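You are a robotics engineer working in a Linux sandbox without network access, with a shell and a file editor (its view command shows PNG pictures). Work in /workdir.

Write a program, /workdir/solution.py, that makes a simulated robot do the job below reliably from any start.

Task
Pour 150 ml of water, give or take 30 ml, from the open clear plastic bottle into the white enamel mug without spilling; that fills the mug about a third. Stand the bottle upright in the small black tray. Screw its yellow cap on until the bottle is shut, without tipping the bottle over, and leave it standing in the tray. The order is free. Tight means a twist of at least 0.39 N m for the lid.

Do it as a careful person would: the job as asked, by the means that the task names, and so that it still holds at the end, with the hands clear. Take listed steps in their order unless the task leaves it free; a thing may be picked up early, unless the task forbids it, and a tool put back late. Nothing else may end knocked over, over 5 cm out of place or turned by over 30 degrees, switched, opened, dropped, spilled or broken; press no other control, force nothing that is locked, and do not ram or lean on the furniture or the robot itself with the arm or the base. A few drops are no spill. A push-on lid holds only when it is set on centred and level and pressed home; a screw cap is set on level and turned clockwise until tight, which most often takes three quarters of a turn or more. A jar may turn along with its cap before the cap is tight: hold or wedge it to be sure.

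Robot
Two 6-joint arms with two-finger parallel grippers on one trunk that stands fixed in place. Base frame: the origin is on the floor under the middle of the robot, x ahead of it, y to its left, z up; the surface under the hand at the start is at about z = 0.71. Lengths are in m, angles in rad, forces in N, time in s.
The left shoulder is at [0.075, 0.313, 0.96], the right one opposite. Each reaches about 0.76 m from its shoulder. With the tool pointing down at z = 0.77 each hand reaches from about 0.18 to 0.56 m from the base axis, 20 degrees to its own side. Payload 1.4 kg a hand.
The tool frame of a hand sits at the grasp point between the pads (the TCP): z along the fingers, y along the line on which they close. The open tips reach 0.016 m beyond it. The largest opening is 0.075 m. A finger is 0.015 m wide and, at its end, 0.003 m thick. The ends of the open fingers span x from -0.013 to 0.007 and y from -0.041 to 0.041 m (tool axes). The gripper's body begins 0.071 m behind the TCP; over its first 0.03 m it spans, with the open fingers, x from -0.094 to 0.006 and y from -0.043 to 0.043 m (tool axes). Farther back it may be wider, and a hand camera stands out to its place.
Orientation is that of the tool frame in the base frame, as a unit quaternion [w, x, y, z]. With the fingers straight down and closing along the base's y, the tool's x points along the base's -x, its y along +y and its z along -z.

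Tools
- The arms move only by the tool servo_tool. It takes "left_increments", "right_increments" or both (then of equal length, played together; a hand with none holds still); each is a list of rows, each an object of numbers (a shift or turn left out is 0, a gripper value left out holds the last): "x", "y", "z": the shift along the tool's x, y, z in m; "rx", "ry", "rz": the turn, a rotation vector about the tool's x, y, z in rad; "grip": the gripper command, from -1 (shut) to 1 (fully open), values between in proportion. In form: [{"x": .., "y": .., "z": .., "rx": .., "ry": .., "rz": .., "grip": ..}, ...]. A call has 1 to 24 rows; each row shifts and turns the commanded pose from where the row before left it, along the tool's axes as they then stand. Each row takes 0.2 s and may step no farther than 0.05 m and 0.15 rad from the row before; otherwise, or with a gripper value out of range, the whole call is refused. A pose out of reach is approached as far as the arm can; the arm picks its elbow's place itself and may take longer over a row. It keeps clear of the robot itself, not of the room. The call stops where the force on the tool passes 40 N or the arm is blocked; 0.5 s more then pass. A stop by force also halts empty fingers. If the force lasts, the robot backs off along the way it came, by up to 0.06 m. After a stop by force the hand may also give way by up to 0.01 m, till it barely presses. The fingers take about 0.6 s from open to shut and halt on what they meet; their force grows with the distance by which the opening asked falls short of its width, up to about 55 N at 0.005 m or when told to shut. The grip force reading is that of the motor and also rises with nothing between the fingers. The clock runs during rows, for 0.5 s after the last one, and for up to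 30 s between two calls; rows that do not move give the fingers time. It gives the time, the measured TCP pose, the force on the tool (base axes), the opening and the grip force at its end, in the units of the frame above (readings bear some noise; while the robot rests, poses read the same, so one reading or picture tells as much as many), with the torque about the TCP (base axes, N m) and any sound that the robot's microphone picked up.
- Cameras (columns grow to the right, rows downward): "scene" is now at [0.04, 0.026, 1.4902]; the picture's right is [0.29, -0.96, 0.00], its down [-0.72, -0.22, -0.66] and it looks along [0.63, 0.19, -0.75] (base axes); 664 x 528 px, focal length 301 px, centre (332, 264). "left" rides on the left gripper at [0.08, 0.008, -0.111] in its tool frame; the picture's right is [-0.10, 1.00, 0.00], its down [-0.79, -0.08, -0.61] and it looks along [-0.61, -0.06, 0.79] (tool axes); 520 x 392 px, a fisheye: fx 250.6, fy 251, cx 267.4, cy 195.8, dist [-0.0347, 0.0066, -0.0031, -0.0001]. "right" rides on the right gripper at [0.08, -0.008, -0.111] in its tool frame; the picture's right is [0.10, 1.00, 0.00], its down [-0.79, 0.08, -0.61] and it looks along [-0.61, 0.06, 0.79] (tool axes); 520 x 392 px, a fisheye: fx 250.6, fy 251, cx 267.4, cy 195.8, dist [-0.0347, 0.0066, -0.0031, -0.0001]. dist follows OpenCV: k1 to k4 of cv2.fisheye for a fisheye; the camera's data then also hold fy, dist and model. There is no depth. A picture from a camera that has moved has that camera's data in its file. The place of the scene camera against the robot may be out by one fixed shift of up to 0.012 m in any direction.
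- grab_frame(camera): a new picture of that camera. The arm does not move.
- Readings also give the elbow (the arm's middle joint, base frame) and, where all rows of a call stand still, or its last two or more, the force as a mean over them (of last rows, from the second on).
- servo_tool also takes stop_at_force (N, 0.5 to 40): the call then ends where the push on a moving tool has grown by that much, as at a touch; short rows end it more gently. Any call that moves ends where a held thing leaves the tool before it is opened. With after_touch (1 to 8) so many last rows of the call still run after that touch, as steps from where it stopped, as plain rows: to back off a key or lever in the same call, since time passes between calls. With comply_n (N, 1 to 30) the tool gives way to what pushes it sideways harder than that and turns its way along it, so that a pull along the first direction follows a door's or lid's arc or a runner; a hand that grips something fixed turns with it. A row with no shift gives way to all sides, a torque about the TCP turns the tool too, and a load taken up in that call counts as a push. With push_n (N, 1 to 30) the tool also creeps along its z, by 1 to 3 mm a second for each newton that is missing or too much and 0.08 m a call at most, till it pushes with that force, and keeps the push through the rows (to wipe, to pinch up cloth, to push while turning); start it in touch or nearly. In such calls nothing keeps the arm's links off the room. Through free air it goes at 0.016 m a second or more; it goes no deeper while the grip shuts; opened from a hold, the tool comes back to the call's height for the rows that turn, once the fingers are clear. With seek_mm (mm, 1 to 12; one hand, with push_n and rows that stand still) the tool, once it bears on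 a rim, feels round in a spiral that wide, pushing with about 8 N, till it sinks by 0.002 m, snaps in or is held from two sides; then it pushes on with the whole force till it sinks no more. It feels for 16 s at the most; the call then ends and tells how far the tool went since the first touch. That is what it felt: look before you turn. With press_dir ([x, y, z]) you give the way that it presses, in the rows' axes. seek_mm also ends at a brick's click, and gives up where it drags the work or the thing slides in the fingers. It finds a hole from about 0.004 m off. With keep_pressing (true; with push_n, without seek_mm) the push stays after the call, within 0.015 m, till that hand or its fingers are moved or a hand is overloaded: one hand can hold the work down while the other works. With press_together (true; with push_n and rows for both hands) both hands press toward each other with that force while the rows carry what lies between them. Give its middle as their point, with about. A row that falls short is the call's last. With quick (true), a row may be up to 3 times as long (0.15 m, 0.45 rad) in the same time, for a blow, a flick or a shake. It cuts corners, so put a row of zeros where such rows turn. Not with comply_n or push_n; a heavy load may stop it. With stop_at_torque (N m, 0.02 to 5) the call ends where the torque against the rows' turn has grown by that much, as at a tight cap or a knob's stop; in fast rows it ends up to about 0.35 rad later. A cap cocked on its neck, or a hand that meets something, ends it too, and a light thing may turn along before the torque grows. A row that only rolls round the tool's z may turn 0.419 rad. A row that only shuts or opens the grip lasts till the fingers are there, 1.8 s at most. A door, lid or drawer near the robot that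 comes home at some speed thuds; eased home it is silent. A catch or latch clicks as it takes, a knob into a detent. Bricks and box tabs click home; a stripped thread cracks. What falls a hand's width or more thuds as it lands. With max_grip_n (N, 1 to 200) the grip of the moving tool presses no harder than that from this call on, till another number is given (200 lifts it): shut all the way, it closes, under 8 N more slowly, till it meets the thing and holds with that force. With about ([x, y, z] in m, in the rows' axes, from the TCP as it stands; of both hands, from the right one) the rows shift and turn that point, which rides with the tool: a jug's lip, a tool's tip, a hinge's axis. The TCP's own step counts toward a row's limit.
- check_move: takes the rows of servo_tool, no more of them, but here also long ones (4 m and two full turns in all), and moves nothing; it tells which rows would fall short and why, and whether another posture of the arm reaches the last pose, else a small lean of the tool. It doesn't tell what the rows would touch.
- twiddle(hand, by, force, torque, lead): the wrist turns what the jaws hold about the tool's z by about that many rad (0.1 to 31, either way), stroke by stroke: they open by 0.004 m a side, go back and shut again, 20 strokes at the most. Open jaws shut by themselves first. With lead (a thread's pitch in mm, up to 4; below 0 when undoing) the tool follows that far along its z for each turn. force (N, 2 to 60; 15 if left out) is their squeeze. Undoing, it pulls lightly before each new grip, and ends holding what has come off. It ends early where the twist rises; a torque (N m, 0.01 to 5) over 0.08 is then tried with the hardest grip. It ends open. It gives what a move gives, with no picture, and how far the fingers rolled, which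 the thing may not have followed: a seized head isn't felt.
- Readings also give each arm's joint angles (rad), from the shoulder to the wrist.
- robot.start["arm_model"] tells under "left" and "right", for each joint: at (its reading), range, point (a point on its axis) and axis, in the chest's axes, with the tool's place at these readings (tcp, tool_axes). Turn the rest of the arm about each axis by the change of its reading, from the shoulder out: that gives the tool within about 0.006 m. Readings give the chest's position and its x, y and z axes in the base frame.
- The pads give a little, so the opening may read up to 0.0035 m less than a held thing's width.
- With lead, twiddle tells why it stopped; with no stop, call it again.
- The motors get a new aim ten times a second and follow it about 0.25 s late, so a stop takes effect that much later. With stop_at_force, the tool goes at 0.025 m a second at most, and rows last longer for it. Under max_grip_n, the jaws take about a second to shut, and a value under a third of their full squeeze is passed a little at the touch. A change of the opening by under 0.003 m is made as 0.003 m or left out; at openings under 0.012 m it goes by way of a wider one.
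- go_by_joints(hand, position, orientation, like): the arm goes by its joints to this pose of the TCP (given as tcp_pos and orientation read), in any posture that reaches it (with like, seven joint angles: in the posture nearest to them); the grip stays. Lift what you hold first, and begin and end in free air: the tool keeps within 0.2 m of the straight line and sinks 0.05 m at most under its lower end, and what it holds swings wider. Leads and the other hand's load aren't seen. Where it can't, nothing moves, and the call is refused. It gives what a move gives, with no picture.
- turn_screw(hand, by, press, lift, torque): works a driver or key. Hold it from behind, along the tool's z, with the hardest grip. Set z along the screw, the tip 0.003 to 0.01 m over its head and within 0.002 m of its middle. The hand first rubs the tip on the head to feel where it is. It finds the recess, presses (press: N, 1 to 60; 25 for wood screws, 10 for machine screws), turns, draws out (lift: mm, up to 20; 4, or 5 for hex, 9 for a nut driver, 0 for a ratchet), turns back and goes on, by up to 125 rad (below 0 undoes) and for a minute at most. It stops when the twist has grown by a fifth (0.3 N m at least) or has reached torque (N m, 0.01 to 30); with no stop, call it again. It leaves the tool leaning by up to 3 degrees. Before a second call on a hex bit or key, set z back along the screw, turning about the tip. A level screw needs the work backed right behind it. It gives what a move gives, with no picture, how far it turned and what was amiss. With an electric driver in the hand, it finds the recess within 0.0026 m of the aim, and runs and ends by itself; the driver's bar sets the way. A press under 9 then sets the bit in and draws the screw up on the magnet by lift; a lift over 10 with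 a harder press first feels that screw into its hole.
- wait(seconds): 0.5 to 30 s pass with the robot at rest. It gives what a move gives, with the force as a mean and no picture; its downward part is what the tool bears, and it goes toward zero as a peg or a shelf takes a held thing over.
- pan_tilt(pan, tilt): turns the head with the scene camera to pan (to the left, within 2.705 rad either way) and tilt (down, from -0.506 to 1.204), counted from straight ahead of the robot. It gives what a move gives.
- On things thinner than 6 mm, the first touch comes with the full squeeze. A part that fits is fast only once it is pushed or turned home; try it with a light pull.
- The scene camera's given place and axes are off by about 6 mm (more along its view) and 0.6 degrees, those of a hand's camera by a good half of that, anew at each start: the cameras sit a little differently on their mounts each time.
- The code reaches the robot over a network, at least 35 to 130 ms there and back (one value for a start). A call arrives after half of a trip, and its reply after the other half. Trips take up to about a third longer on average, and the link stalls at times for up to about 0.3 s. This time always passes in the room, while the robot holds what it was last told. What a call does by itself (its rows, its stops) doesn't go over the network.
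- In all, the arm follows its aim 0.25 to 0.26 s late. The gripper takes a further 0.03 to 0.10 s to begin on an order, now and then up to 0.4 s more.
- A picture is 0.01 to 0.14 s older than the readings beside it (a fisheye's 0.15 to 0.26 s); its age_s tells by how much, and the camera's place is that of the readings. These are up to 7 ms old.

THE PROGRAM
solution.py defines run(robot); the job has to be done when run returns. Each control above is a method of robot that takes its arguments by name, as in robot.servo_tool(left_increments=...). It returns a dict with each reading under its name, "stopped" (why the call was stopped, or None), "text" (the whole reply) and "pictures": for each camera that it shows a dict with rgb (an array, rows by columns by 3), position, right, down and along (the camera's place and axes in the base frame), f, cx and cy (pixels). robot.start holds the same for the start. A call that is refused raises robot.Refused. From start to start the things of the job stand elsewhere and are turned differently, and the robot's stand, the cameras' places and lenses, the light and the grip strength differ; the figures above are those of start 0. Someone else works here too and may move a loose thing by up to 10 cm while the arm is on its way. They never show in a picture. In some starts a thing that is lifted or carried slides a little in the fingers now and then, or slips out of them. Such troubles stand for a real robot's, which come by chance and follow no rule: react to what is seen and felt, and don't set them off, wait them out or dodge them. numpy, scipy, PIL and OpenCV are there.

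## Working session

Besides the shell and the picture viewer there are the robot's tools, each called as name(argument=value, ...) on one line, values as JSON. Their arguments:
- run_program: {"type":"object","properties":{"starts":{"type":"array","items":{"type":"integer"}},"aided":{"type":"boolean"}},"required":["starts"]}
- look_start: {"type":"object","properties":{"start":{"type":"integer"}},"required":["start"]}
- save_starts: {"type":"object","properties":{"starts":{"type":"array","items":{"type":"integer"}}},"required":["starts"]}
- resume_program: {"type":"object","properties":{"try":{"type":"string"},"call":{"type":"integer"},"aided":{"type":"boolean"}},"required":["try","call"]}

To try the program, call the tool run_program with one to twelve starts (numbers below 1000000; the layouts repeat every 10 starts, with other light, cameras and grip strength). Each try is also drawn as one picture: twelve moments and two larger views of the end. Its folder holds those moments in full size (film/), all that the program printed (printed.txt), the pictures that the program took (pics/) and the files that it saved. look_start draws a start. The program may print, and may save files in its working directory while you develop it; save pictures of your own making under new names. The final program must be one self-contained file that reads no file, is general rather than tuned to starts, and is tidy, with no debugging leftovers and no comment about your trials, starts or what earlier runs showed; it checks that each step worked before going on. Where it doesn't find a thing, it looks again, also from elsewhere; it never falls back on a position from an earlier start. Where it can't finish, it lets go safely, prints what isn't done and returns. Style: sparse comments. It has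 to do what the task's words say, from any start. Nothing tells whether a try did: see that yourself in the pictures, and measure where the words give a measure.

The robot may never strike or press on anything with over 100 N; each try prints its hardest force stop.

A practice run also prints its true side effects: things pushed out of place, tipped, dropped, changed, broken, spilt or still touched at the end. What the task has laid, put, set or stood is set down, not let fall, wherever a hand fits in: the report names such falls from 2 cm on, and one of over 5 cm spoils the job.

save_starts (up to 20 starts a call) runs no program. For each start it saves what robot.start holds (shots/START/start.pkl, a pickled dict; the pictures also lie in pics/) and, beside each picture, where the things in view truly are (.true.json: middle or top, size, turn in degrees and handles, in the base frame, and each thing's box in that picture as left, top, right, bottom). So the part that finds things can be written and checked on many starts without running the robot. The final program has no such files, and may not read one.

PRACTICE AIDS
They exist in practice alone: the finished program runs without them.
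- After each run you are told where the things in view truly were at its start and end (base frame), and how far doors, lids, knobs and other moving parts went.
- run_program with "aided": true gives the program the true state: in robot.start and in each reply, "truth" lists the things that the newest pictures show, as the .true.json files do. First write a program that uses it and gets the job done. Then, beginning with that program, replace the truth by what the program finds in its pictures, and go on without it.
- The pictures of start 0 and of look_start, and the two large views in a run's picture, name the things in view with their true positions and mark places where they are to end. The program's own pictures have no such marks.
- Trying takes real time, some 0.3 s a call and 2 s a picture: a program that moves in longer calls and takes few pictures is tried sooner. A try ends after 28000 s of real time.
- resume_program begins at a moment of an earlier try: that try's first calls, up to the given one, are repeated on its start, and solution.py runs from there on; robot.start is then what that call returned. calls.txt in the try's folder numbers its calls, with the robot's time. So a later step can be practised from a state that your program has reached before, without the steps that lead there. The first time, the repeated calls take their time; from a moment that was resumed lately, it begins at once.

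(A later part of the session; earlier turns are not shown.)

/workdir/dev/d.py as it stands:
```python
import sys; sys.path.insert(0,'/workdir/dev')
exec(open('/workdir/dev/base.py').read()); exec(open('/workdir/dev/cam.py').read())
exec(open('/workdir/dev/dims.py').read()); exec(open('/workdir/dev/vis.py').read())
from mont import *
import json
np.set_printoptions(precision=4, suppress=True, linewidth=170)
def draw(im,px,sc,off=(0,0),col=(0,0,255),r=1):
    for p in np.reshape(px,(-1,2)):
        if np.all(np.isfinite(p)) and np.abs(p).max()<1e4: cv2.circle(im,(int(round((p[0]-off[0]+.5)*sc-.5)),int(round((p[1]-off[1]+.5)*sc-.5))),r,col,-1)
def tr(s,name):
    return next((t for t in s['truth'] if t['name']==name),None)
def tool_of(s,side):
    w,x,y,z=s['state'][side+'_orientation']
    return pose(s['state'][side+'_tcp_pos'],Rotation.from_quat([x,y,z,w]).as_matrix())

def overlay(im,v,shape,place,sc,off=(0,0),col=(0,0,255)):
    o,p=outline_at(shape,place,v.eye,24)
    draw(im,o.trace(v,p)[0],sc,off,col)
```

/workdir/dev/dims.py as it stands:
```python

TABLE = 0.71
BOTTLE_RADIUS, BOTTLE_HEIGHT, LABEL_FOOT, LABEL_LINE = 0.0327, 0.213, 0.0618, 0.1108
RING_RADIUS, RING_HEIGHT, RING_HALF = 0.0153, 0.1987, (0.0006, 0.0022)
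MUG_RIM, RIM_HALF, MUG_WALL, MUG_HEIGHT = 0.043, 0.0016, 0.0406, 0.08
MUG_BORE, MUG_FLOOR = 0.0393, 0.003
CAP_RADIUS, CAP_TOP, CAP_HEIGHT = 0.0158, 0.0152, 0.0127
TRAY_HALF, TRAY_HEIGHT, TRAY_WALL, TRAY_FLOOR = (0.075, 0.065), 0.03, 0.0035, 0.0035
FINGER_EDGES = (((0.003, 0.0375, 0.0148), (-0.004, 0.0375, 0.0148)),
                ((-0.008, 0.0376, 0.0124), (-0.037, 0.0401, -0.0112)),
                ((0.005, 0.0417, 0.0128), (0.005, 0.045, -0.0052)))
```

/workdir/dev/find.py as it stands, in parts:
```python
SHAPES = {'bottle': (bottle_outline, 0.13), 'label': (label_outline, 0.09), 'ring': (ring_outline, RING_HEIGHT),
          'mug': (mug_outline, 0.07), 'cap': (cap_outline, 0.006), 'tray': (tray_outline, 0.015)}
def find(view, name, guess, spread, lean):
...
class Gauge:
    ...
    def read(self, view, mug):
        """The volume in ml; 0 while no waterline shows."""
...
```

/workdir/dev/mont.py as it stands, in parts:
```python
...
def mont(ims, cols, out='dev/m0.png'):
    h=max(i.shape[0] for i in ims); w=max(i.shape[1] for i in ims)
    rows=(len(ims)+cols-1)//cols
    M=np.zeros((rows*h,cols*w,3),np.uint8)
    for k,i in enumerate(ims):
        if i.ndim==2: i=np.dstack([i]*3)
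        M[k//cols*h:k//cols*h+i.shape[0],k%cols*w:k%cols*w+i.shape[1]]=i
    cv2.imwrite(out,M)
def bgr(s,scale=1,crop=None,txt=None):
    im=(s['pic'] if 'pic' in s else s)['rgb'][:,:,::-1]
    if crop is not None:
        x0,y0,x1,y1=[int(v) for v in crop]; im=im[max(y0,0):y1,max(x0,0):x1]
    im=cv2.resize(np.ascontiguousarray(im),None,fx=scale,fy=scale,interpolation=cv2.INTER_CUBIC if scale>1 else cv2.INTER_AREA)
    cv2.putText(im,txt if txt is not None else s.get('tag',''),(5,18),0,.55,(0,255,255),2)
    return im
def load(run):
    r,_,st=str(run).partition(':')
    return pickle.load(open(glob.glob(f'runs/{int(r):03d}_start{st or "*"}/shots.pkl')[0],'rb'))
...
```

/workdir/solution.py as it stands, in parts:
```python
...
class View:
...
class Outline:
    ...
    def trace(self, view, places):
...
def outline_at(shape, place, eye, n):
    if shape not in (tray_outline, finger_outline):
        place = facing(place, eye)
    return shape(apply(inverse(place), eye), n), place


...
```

```bash
cd /workdir; cat > dev/v.py <<'EOF'
exec(open('dev/d.py').read()); exec(open('dev/find.py').read())
# v.py RUN[:START] "[idx]" cols size [name|full] [raw]
S=load(sys.argv[1]); cols=int(sys.argv[3]); size=int(sys.argv[4]); only=sys.argv[5] if len(sys.argv)>5 else None; raw=len(sys.argv)>6
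ims=[]
for i in eval(sys.argv[2]):
    s=S[i]; v=View(s['pic'],s.get('place')); fits=[f for f in s['fits'] if only in (None,'full',f[0])]
    if fits and only!='full':
        px=np.concatenate([o.trace(v,p)[0] for o,p in (outline_at(SHAPES[f[0]][0],f[1],v.eye,24) for f in fits)])
        lo,hi=px.min(0),px.max(0); h=max(hi-lo)*.6+10; c=(lo+hi)/2; off=np.maximum(c-h,0).astype(int); crop=(*off,*(off+int(2*h))); sc=size/int(2*h)
    else: off=(0,0); crop=None; sc=size/v.rgb.shape[1]
    im=bgr(s,sc,crop,f"{i} {s['camera']} {s['tag']}")
    if not raw:
        for f in fits: overlay(im,v,SHAPES[f[0]][0],f[1],sc,off)
    ims.append(im)
mont(ims,cols)
EOF
python3 dev/v.py 16 "[0,2,6,7]" 4 470 bottle; wc -l solution.py dev/{base,dims,cam,vis,find,arm,room,job,dbg}.py
```

```text
  1273 solution.py
    92 dev/base.py
    11 dev/dims.py
    60 dev/cam.py
   223 dev/vis.py
    67 dev/find.py
   140 dev/arm.py
   188 dev/room.py
   423 dev/job.py
    69 dev/dbg.py
  2546 total
```

View /workdir/dev/m0.png

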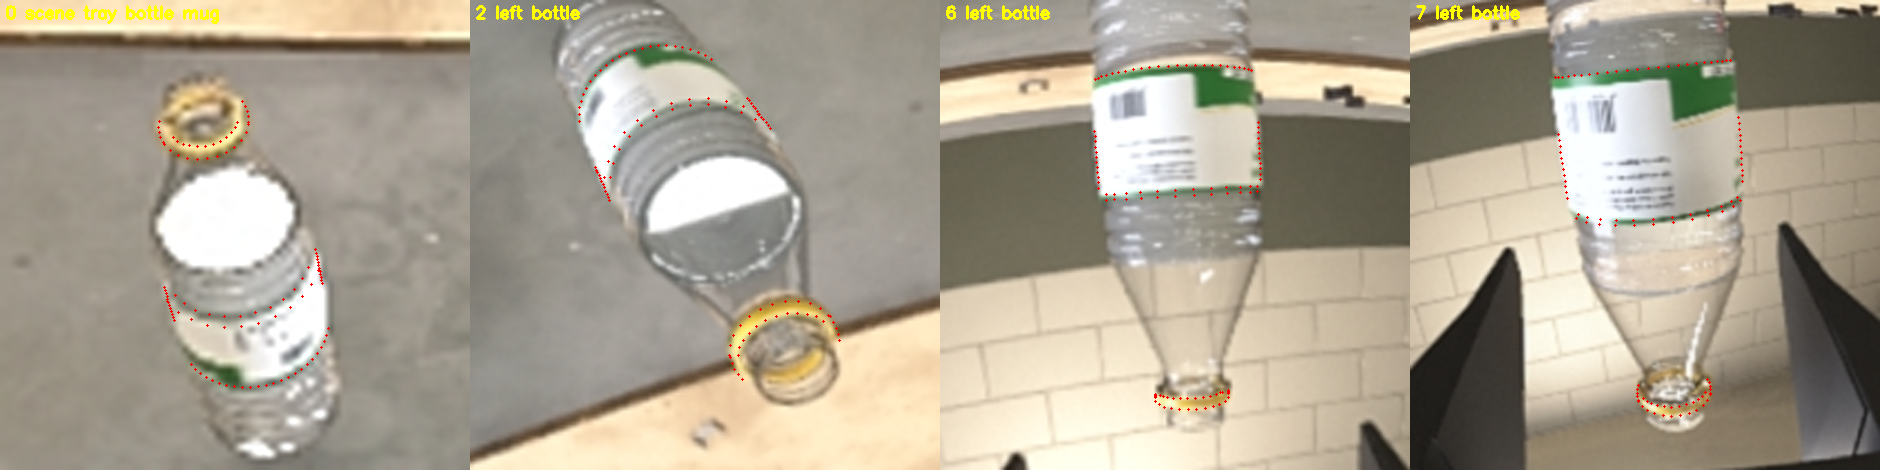

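```bash
cd /workdir; ls; ls dev; wc -l dev/*.py; cat dev/mk.sh; cat dev/base.py dev/dims.py dev/cam.py
```

```text
dev
pics
runs
shots
solution.py
start0
arm.py
arm0.py
base.py
cal.pkl
cal.py
cal2.pkl
cal2.py
cal3.py
cal4.py
cam.py
d.py
dbg.py
dims.py
e1.py
e10.py
e2.py
e3.py
e4.py
e5.py
e6.py
e7.py
e8.py
e9.py
ex.py
find.py
job.py
kin0.py
m0.png
m1.png
mk.sh
mkr.sh
mont.py
q.py
reach.py
rig0.py
room.py
t1.py
t2.py
t3.py
t4.py
t5.py
t6.py
t7.py
t8.py
v.py
vis.py
   140 dev/arm.py
    76 dev/arm0.py
    92 dev/base.py
    69 dev/cal.py
    48 dev/cal2.py
    32 dev/cal3.py
    12 dev/cal4.py
    60 dev/cam.py
    18 dev/d.py
    69 dev/dbg.py
    11 dev/dims.py
    25 dev/e1.py
    24 dev/e10.py
    71 dev/e2.py
    22 dev/e3.py
    31 dev/e4.py
    64 dev/e5.py
    32 dev/e6.py
    33 dev/e7.py
    32 dev/e8.py
    18 dev/e9.py
    57 dev/ex.py
    67 dev/find.py
   423 dev/job.py
    19 dev/kin0.py
    26 dev/mont.py
     8 dev/q.py
    34 dev/reach.py
    36 dev/rig0.py
   188 dev/room.py
    23 dev/t1.py
    17 dev/t2.py
    21 dev/t3.py
    14 dev/t4.py
    22 dev/t5.py
    25 dev/t6.py
    13 dev/t7.py
    17 dev/t8.py
    15 dev/v.py
   223 dev/vis.py
  2227 total
cd /workdir; cat dev/base.py dev/dims.py dev/cam.py dev/vis.py dev/find.py dev/arm.py dev/room.py dev/job.py dev/dbg.py $1 > solution.py; python3 -c "import ast;ast.parse(open('solution.py').read())"
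import time
import cv2
import numpy as np
from scipy import ndimage
from scipy.optimize import least_squares
from scipy.spatial.transform import Rotation

UP = np.array([0.0, 0.0, 1.0])
DEG = np.pi / 180
LEVEL_TOOL = np.array([[0.0, 0.0, 1.0], [0.0, 1.0, 0.0], [-1.0, 0.0, 0.0]])

SHOULDER, UPPER_ARM, FOREARM, WRIST = 0.02, 0.264, (0.245, 0.06), 0.074
HAND = np.array([0.044, 0.0, 0.1663])
JOINT_LOW = np.array([-2.5, -1.536, 0.035, -1.536, -1.536, -2.059])
JOINT_HIGH = np.array([2.5, 2.059, 3.054, 1.536, 1.536, 2.059])


def unit(v):
    v = np.asarray(v, float)
    return v / np.linalg.norm(v, axis=-1, keepdims=True)


def turn(vector):
    return Rotation.from_rotvec(vector).as_matrix()


def turn_vector(matrix):
    return Rotation.from_matrix(matrix).as_rotvec()


def heading(angle):
    return np.stack([np.cos(angle), np.sin(angle), 0.0 * angle], -1)


def pose(position, axes=np.eye(3)):
    t = np.eye(4)
    t[:3, :3], t[:3, 3] = axes, position
    return t


def apply(t, points):
    return np.asarray(points) @ t[:3, :3].T + t[:3, 3]


def inverse(t):
    return pose(-t[:3, :3].T @ t[:3, 3], t[:3, :3].T)


def shifted(t, shift):
    return pose(t[:3, 3] + shift, t[:3, :3])


def turned_about(t, point, vector):
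    r = turn(vector)
    return pose(point + r @ (t[:3, 3] - point), r @ t[:3, :3])


def tool_axes(yaw, pitch, roll=0.0):
    return turn(yaw * UP) @ turn([0, pitch, 0]) @ turn([roll, 0, 0]) @ LEVEL_TOOL


def blend(a, b, s):
    r = a[:3, :3] @ turn(s * turn_vector(a[:3, :3].T @ b[:3, :3]))
    return pose((1 - s) * a[:3, 3] + s * b[:3, 3], r)


def joints_for(base, t):
    w = t[:3, 3] - t[:3, :3] @ HAND - base
    yaw = np.arctan2(w[1], w[0])
    m = turn(-yaw * UP) @ t[:3, :3] @ LEVEL_TOOL.T
    pitch, swing, roll = np.arctan2(-m[2, 0], m[0, 0]), np.arcsin(np.clip(m[1, 0], -1, 1)), np.arctan2(-m[1, 2], m[1, 1])
    out, up = np.hypot(w[0], w[1]) - SHOULDER - WRIST * np.cos(pitch), w[2] + WRIST * np.sin(pitch)
    span, fore = np.hypot(out, up), np.hypot(*FOREARM)
    slack = UPPER_ARM + fore - span
    span = np.clip(span, 0.02, UPPER_ARM + fore)
    at_shoulder = np.arccos(np.clip((UPPER_ARM ** 2 + span ** 2 - fore ** 2) / (2 * UPPER_ARM * span), -1, 1))
    at_elbow = np.arccos(np.clip((UPPER_ARM ** 2 + fore ** 2 - span ** 2) / (2 * UPPER_ARM * fore), -1, 1))
    lean = np.arctan2(out, up) - at_shoulder
    elbow = np.pi - at_elbow + np.arctan2(FOREARM[1], FOREARM[0])
    q = np.array([yaw, lean, elbow, pitch - (lean + elbow - np.pi / 2), swing, roll])
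    return q, min(slack, 0.1 * np.min(q - JOINT_LOW), 0.1 * np.min(JOINT_HIGH - q))


def chain(base, q):
    t = pose(base, turn(q[0] * UP)) @ pose([SHOULDER, 0, 0], turn([0, q[1], 0]))
    frames = [t]
    for offset, vector in (([0, 0, UPPER_ARM], [0, q[2] - np.pi / 2, 0]), ([FOREARM[0], 0, FOREARM[1]], [0, q[3], 0]),
                           ([WRIST, 0, 0], [0, 0, q[4]]), ([0, 0, 0], [q[5], 0, 0])):
        t = t @ pose(offset, turn(vector))
        frames.append(t)
    frames.append(t @ pose(LEVEL_TOOL @ HAND, LEVEL_TOOL))
    return frames

TABLE = 0.71
BOTTLE_RADIUS, BOTTLE_HEIGHT, LABEL_FOOT, LABEL_LINE = 0.0327, 0.213, 0.0618, 0.1108
RING_RADIUS, RING_HEIGHT, RING_HALF = 0.0153, 0.1987, (0.0006, 0.0022)
MUG_RIM, RIM_HALF, MUG_WALL, MUG_HEIGHT = 0.043, 0.0016, 0.0406, 0.08
MUG_BORE, MUG_FLOOR = 0.0393, 0.003
CAP_RADIUS, CAP_TOP, CAP_HEIGHT = 0.0158, 0.0152, 0.0127
TRAY_HALF, TRAY_HEIGHT, TRAY_WALL, TRAY_FLOOR = (0.075, 0.065), 0.03, 0.0035, 0.0035
FINGER_EDGES = (((0.003, 0.0375, 0.0148), (-0.004, 0.0375, 0.0148)),
                ((-0.008, 0.0376, 0.0124), (-0.037, 0.0401, -0.0112)),
                ((0.005, 0.0417, 0.0128), (0.005, 0.045, -0.0052)))


class View:
    def __init__(self, picture, place=None):
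        self.rgb = picture['rgb']
        axes = np.array([picture['right'], picture['down'], picture['along']], float).T
        self.place = pose(picture['position'], Rotation.from_matrix(axes).as_matrix()) if place is None else place
        self.focal = np.array([picture['f'], picture.get('fy', picture['f'])], float)
        self.centre = np.array([picture['cx'], picture['cy']], float) - 0.5
        self.dist = np.array(picture['dist'], float) if picture.get('model') == 'fisheye' else None
        self.cache = {}

    def maps(self, blur):
        if blur not in self.cache:
            self.cache[blur] = colour_maps(self.rgb, blur)
        return self.cache[blur]

    def inside(self, pixels, margin=2):
        return ((pixels > margin) & (pixels < np.array(self.rgb.shape[1::-1]) - 1 - margin)).all(-1)

    @property
    def eye(self):
        return self.place[:3, 3]

    def bend(self, angle):
        a2 = angle * angle
        return angle * (1 + a2 * (self.dist[0] + a2 * (self.dist[1] + a2 * (self.dist[2] + a2 * self.dist[3]))))

    def project(self, points):
        p = (np.asarray(points) - self.eye) @ self.place[:3, :3]
        if self.dist is None:
            return p[..., :2] / np.maximum(p[..., 2:], 1e-3) * self.focal + self.centre
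        r = np.maximum(np.linalg.norm(p[..., :2], axis=-1, keepdims=True), 1e-9)
        return p[..., :2] / r * self.bend(np.minimum(np.arctan2(r, p[..., 2:]), 1.6)) * self.focal + self.centre

    def rays(self, pixels):
        m = (np.asarray(pixels, float) - self.centre) / self.focal
        if self.dist is None:
            return unit(np.concatenate([m, np.ones_like(m[..., :1])], -1)) @ self.place[:3, :3].T
        r = np.maximum(np.linalg.norm(m, axis=-1, keepdims=True), 1e-9)
        angle = r.copy()
        for _ in range(8):
            angle = angle + r - self.bend(angle)
        return np.concatenate([m / r * np.sin(angle), np.cos(angle)], -1) @ self.place[:3, :3].T

    def on_level(self, pixels, height):
        d = self.rays(pixels)
        return self.eye + d * (height - self.eye[2]) / np.minimum(d[..., 2:], -1e-3)

    def sample(self, image, pixels):
        p = np.asarray(pixels, np.float32).reshape(-1, 2)
        pad = -len(p) % 1024
        grid = np.concatenate([p, np.zeros((pad, 2), np.float32)]).reshape(-1, 1024, 2)
        out = cv2.remap(image, grid, None, cv2.INTER_LINEAR, borderMode=cv2.BORDER_REPLICATE)
        return out.reshape(-1, *image.shape[2:])[:len(p)].reshape(*np.shape(pixels)[:-1], *image.shape[2:])


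def circle(radius, height, count=48):
    a = np.arange(count) * 2 * np.pi / count
    return np.stack([radius * np.cos(a), radius * np.sin(a), np.full(count, float(height))], -1)
```

```bash
cd /workdir; cat dev/vis.py dev/find.py
```

```text
LIGHT, GREEN, YELLOW, BLUE = range(4)


def colour_maps(rgb, blur):
    r, g, b = cv2.split(cv2.GaussianBlur(rgb.astype(np.float32), (0, 0), blur))
    grey = (r + g + b) / 3
    return cv2.merge([grey, g - np.maximum(r, b), np.minimum(r, g) - b, b - (r + g) / 2])


class Outline:
    """Edges of a thing in its own frame; across each, one colour map falls by about `step` going outward."""

    def __init__(self):
        self.rows, self.groups = [], 0

    def add(self, points, tangents, outward, colour, step, pad=0.0, joins=False):
        self.groups += not joins
        pads = np.broadcast_to(pad, len(points))
        for p, t, o, w in zip(*np.broadcast_arrays(points, tangents, outward), pads):
            self.rows.append([*p, *t, *o, colour, step, w, self.groups - 1])
        return self

    def arc(self, radius, height, angles, lift, colour, step, joins=False):
        out = heading(angles)
        return self.add(radius * out + height * UP, np.cross(UP, out), lift * UP, colour, step, joins=joins)

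    def band(self, radius, height, angles, eye, half, sides, colour, step, joins=False):
        """A thin hoop, `half` being half its thickness and half its height; side 1 is its outer edge in the picture."""
        out = heading(angles)
        points, tangents = radius * out + height * UP, np.cross(UP, out)
        across = unit(np.cross(tangents, eye - points)) * (1 if eye[2] > height else -1)
        pad = np.hypot(half[0] * (across * out).sum(1), half[1] * across[:, 2])
        for k, side in enumerate(sides):
            self.add(points, tangents, side * across, colour, step, pad, joins or k > 0)
        return self

    def flanks(self, radius, heights, eye, colour, step, joins=False):
        a = np.arccos(min(radius / np.hypot(*eye[:2]), 0.9))
        for s in (1, -1):
            self.add(radius * heading(s * a) + np.outer(heights, UP), UP, heading(s * a), colour, step, joins=joins or s < 0)
        return self

    def trace(self, view, places):
        e = np.array(self.rows)
        axes = np.swapaxes(places[..., :3, :3], -1, -2)
        points = e[:, :3] @ axes + places[..., None, :3, 3]
        pixels = view.project(points)
        along = view.project(points + 1e-3 * e[:, 3:6] @ axes) - pixels
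        outward = view.project(points + 1e-3 * e[:, 6:9] @ axes) - pixels
        normals = unit(along[..., ::-1] * [1, -1] + 1e-9)
        normals *= np.where((normals * outward).sum(-1, keepdims=True) < 0, -1, 1)
        pad = e[:, 11] * view.focal[0] / np.linalg.norm(points - view.eye, axis=-1)
        return pixels + normals * np.where(pad > 0, np.hypot(pad, 0.8), 0)[..., None], normals

    def contrast(self, view, pixels, normals, blur, slide=0.0):
        e = np.array(self.rows)
        maps, at = view.maps(blur), pixels + slide * normals
        fall = view.sample(maps, at - 1.3 * blur * normals) - view.sample(maps, at + 1.3 * blur * normals)
        light = view.sample(view.maps(2.5), pixels)[..., LIGHT] + 20
        return fall[..., np.arange(len(e)), e[:, 9].astype(int)] / light / e[:, 10] * view.inside(at)

    def group_means(self, values):
        member = np.array(self.rows)[:, 12, None] == np.arange(self.groups)
        return values @ (member / np.maximum(member.sum(0), 1))

    def score(self, view, places, blur):
        means = self.group_means(np.tanh(self.contrast(view, *self.trace(view, places), blur)))
        return np.exp(np.log(np.maximum(means, 0.02)).mean(-1))


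def spaced(half_angle, count, middle=0.0):
    return middle + np.linspace(-half_angle, half_angle, count)


def around(count):
    return (np.arange(count) + 0.5) * 2 * np.pi / count


def ring_outline(eye, n):
    o = Outline().band(RING_RADIUS, RING_HEIGHT, spaced(1.25, n // 2), eye, RING_HALF, (1, -1), YELLOW, 0.25)
    if abs(eye[2] - RING_HEIGHT) < 0.35 * np.hypot(*eye[:2]):
        return o.flanks(RING_RADIUS + RING_HALF[0], RING_HEIGHT + spaced(0.0008, n // 6 + 1), eye, YELLOW, 0.15, joins=True)
    ends = np.r_[spaced(0.3, n // 6 + 1, 1.6), spaced(0.3, n // 6 + 1, -1.6)]
    return o.band(RING_RADIUS, RING_HEIGHT, ends, eye, RING_HALF, (1,), YELLOW, 0.15, joins=True)


def label_outline(eye, n, o=None):
    near = spaced(np.arccos(min(BOTTLE_RADIUS / np.hypot(*eye[:2]), 0.9)) - 0.3, n)
    o = (o or Outline()).arc(BOTTLE_RADIUS, LABEL_FOOT, near, -1, GREEN, 0.2)
    o.band(BOTTLE_RADIUS, LABEL_LINE, near[::2], eye, (0, 0.0007), (1, -1), GREEN, 0.1, joins=True)
    return o.flanks(BOTTLE_RADIUS, np.linspace(LABEL_FOOT + 0.021, LABEL_LINE - 0.004, n // 2), eye, LIGHT, 0.25)


def bottle_outline(eye, n):
    return label_outline(eye, n, ring_outline(eye, n))


def mug_outline(eye, n):
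    rim = MUG_RIM, MUG_HEIGHT - RIM_HALF
    o = Outline().band(*rim, around(n), eye, (RIM_HALF, RIM_HALF), (-1,), LIGHT, -0.25)
    o.band(*rim, spaced(1.0, n // 2), eye, (RIM_HALF, RIM_HALF), (1,), LIGHT, -0.25, joins=True)
    o.band(*rim, around(n), eye, (RIM_HALF, RIM_HALF), (1, -1), BLUE, 0.04)
    return o.flanks(MUG_WALL, np.linspace(0.02, 0.055, n // 4 + 1), eye, LIGHT, 0.2)


def cap_outline(eye, n):
    o = Outline().flanks(CAP_RADIUS, np.linspace(0.003, CAP_HEIGHT - 0.004, n // 4 + 1), eye, YELLOW, 0.3)
    o.arc(CAP_RADIUS, 0, spaced(1.1, n // 2, 0 if eye[2] > 0 else np.pi), -1, YELLOW, 0.3)
    return o.arc(CAP_TOP, CAP_HEIGHT, spaced(1.1, n // 2, np.pi if eye[2] > CAP_HEIGHT else 0), 1, YELLOW, 0.3)


def tray_outline(eye, n):
    o = Outline()
    for k in range(4):
        out, along = heading(k * np.pi / 2), heading((k + 1) * np.pi / 2)
        half, reach = TRAY_HALF[k % 2], TRAY_HALF[1 - k % 2] - 0.02
        line = np.outer(np.linspace(-reach, reach, n // 2), along)
        if eye @ out > half:
            o.add(line + half * out, along, out, LIGHT, -0.3)
            o.add(line + half * out + TRAY_HEIGHT * UP, along, UP, LIGHT, -0.3, joins=True)
        else:
            o.add(line + (half - TRAY_WALL) * out + TRAY_FLOOR * UP, along, -out, LIGHT, -0.3)
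            o.add(line + (half - TRAY_WALL) * out + TRAY_HEIGHT * UP, along, UP, LIGHT, -0.3, joins=True)
    return o


def finger_outline(eye, n):
    o = Outline()
    for mirror in ([1, 1, 1], [1, -1, 1]):
        for (a, b), side, joins in zip(np.array(FINGER_EDGES) * mirror, (-1, -1, 1), (False, True, False)):
            o.add(np.linspace(a, b, n // 2), unit(b - a), [0, side * mirror[1], 0], LIGHT, -0.3, joins=joins)
    return o


def facing(place, eye):
    local = apply(inverse(place), eye)
    return place @ pose([0, 0, 0], turn(np.arctan2(local[1], local[0]) * UP))


def outline_at(shape, place, eye, n):
    if shape not in (tray_outline, finger_outline):
        place = facing(place, eye)
    return shape(apply(inverse(place), eye), n), place


def refine(view, shape, place, slack, lean, reaches=(6, 3, 2, 1.5), anchor=None, pivot=0.0):
    """Fits the outline to the picture's edges. slack (m) and lean (rad, per axis) say how far it may leave anchor."""
    anchor = place if anchor is None else anchor
    for reach in reaches:
        outline, start = outline_at(shape, place, view.eye, 24)
        pixels, normals = outline.trace(view, start)
        steps = np.arange(-reach, reach + 0.01, 0.25)
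        contrast = outline.contrast(view, pixels, normals, 0.7 if reach < 4 else 1.2, steps[:, None, None])
        peak = (contrast * np.exp(-0.3 * (steps[:, None] / reach) ** 2)).argmax(0)
        index = np.arange(len(peak))
        lobe = np.maximum(contrast - 0.75 * contrast[peak, index], 0) * (np.abs(steps[:, None] - steps[peak]) <= 1.5) + 1e-9
        found = pixels + ((lobe * steps[:, None]).sum(0) / lobe.sum(0))[:, None] * normals
        weight = np.clip(1.4 * contrast[peak, index] - 0.4, 0, 1) * (peak > 0) * (peak < len(steps) - 1)
        middle = apply(place, pivot * UP)

        def moved(x, t):
            return shifted(turned_about(t, middle, x[3:] * 0.05), x[:3] * 0.01)

        def misfit(x):
            return ((outline.trace(view, moved(x, start))[0] - found) * normals).sum(-1)

        def cost(x):
            e, t, soft = misfit(x), moved(x, place), max(0.25 * reach, 0.5)
            prior = np.r_[(apply(t, pivot * UP) - apply(anchor, pivot * UP)) / slack,
                          turn_vector(t[:3, :3] @ anchor[:3, :3].T) / lean]
            return np.r_[weight * np.sign(e) * soft * np.sqrt(np.log1p((e / soft) ** 2)) / 0.7, prior]

        x = least_squares(cost, np.zeros(6), method='lm', max_nfev=120).x
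        place, support = moved(x, place), outline.group_means(weight * (np.abs(misfit(x)) < 1.0))
    return place, support


def search(view, shape, places, blur, count=3):
    """The best few of many candidate places, well apart from each other."""
    outline, start = outline_at(shape, places[len(places) // 2], view.eye, 10)
    tried = places.copy()
    if shape is not tray_outline:
        local = np.einsum('kji,kj->ki', places[:, :3, :3], view.eye - places[:, :3, 3])
        tried[:, :3, :3] = places[:, :3, :3] @ turn(np.outer(np.arctan2(local[:, 1], local[:, 0]), UP))
    scores = np.concatenate([outline.score(view, part, blur) for part in np.array_split(tried, len(tried) // 2000 + 1)])
    best = []
    for _ in range(count):
        k = scores.argmax()
        best.append((scores[k], places[k]))
        scores = np.where(np.linalg.norm(places[:, :3, 3] - places[k, :3, 3], axis=1) < 0.02, 0, scores)
    return best


def spread_over(place, offsets):
    places = np.tile(place, (len(offsets), 1, 1))
    places[:, :3, 3] += offsets
    return places


def grid(*ranges):
    return np.stack(np.meshgrid(*ranges, indexing='ij'), -1).reshape(-1, len(ranges))


def locate(view, shape, guess, spread, lean, pivot=0.0, tries=4000):
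    """Looks for the thing within spread (m) and lean (rad) of guess; gives its place and how well each part is seen."""
    random = np.random.default_rng(0)
    outline, start = outline_at(shape, guess, view.eye, 12)
    middle, spread, lean = apply(guess, pivot * UP), np.ones(3) * spread, np.ones(3) * lean
    pixel = np.linalg.norm(middle - view.eye) / view.focal[0]
    x = np.c_[random.uniform(-1, 1, (tries, 3)) * spread, random.normal(size=(tries, 3)) * lean * 0.7]
    for blur in (2.5, 2.5, 1.8, 1.2, 1.2):
        turns = turn(x[:, 3:])
        places = np.tile(np.eye(4), (len(x), 1, 1))
        places[:, :3, :3], places[:, :3, 3] = turns @ start[:3, :3], middle + x[:, :3] + turns @ (start[:3, 3] - middle)
        means = outline.group_means(np.tanh(outline.contrast(view, *outline.trace(view, places), blur)))
        scores = np.sqrt(np.maximum(means, 0)).mean(-1) - 0.01 * (x ** 2 / np.r_[spread, lean] ** 2).sum(-1)
        order = np.argsort(-scores)[:25]
        steps = random.normal(size=(1000, 6)) * np.r_[np.minimum(spread / 3, blur * pixel), lean * blur / 8]
        steps[:, :3] += np.outer(random.normal(size=1000), unit(middle - view.eye)) * min(spread.min() / 3, 3 * blur * pixel)
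        x = np.r_[x[order], np.repeat(x[order], 40, 0) + steps]
    return refine(view, shape, places[order[0]], spread, lean, (3, 2, 1.5), start, pivot)


SHAPES = {'bottle': (bottle_outline, 0.13), 'label': (label_outline, 0.09), 'ring': (ring_outline, RING_HEIGHT),
          'mug': (mug_outline, 0.07), 'cap': (cap_outline, 0.006), 'tray': (tray_outline, 0.015)}


def find(view, name, guess, spread, lean):
    shape, pivot = SHAPES[name]
    middle = apply(guess, pivot * UP)
    if not view.inside(view.project(middle)):
        return None
    place, support = locate(view, shape, guess, spread, lean, pivot)
    strayed = np.abs(apply(place, pivot * UP) - middle) / (np.ones(3) * spread)
    found(view, name, place, support, guess, strayed)  #D
    return place if support.mean() > 0.45 and np.sort(support)[:2].max() > 0.3 and strayed.max() < 1.6 else None


def scan(view, name, avoid=()):
    """Searches all of the bench top that a picture shows; avoid holds (point, radius) of look-alikes."""
    shape = SHAPES[name][0]
    far = view.dist is None
    step = 0.008 if name == 'tray' else 0.004
    spots = grid(np.arange(0.34, 0.88, step), np.arange(-0.45, 0.5, step), [TABLE])
    keep = view.inside(view.project(spots), 8)
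    for point, radius in avoid:
        keep &= np.linalg.norm(np.cross(unit(spots - view.eye), point - view.eye), axis=1) > radius
    if not keep.any():
        return None
    turns = np.arange(0, 180, 12) * DEG if name == 'tray' else [0.0]
    blur = (1.2 if name == 'tray' else 0.9) * (1 if far else 1.6)
    tried = [hit for yaw in turns for hit in search(view, shape, spread_over(pose([0, 0, 0], turn(yaw * UP)), spots[keep]), blur, 1)]
    score, place = max(tried, key=lambda hit: hit[0])
    slack = np.array([0.02, 0.02, 0.0005 if far else 0.01]), np.array([0.003, 0.003, 0.3] if far else [0.04, 0.04, 0.3])
    place, support = refine(view, shape, place, *slack, (2, 1.5, 1.5) if far else (4, 3, 2, 1.5))
    scanned(view, name, place, score, support)  #D
    return pose(place[:3, 3] * [1, 1, 0] + TABLE * UP, turn(yaw_of(place) * UP)) if score > 0.3 else None


class Gauge:
    """Reads the water in the mug: under water its far wall looks bluer than it did when empty."""
    HEIGHTS = np.arange(MUG_FLOOR - 0.004, 0.07, 0.0005)

    def __init__(self, view, mug):
        self.empty = self.far_wall(view, mug)

    def far_wall(self, view, mug):
        mug = facing(mug, view.eye)
        eye = apply(inverse(mug), view.eye)
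        points = MUG_BORE * heading(spaced(1.0, 41, np.pi)) + self.HEIGHTS[:, None, None] * UP
        at_rim = points + (eye - points) * (MUG_HEIGHT - points[..., 2:]) / (eye[2] - points[..., 2:])
        seen = (np.hypot(at_rim[..., 0], at_rim[..., 1]) < MUG_RIM - 0.006) | (at_rim[..., 0] < 0)
        rgb = view.sample(cv2.GaussianBlur(view.rgb.astype(np.float32), (0, 0), 0.7), view.project(apply(mug, points)))
        return np.ma.array(np.log((rgb[..., 2] + 10) / (rgb[..., 0] + 10)), mask=~seen)

    def read(self, view, mug):
        """The volume in ml; 0 while no waterline shows."""
        change = self.far_wall(view, mug) - self.empty
        rows = change.count(1) >= 6
        heights, profile = self.HEIGHTS[rows], np.ma.median(change[rows], axis=1).filled(0)
        below = np.array([np.median(profile[max(k - 16, 0):k - 3]) for k in range(5, len(profile) - 10)])
        above = np.array([np.median(profile[k + 3:k + 16]) for k in range(5, len(profile) - 10)])
        smooth = -np.gradient(ndimage.gaussian_filter1d(profile, 3, mode='nearest'))[5:-10]
        k = np.argmax(smooth * (below - above).clip(0))
        gauged(view, profile, heights, heights[k + 5], below[k] - above[k])  #D
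        if below[k] - above[k] < 0.03:
            return 0.0
        return max(0.0, 1e6 * np.pi * MUG_BORE ** 2 * (heights[k + 5] - MUG_FLOOR))
```

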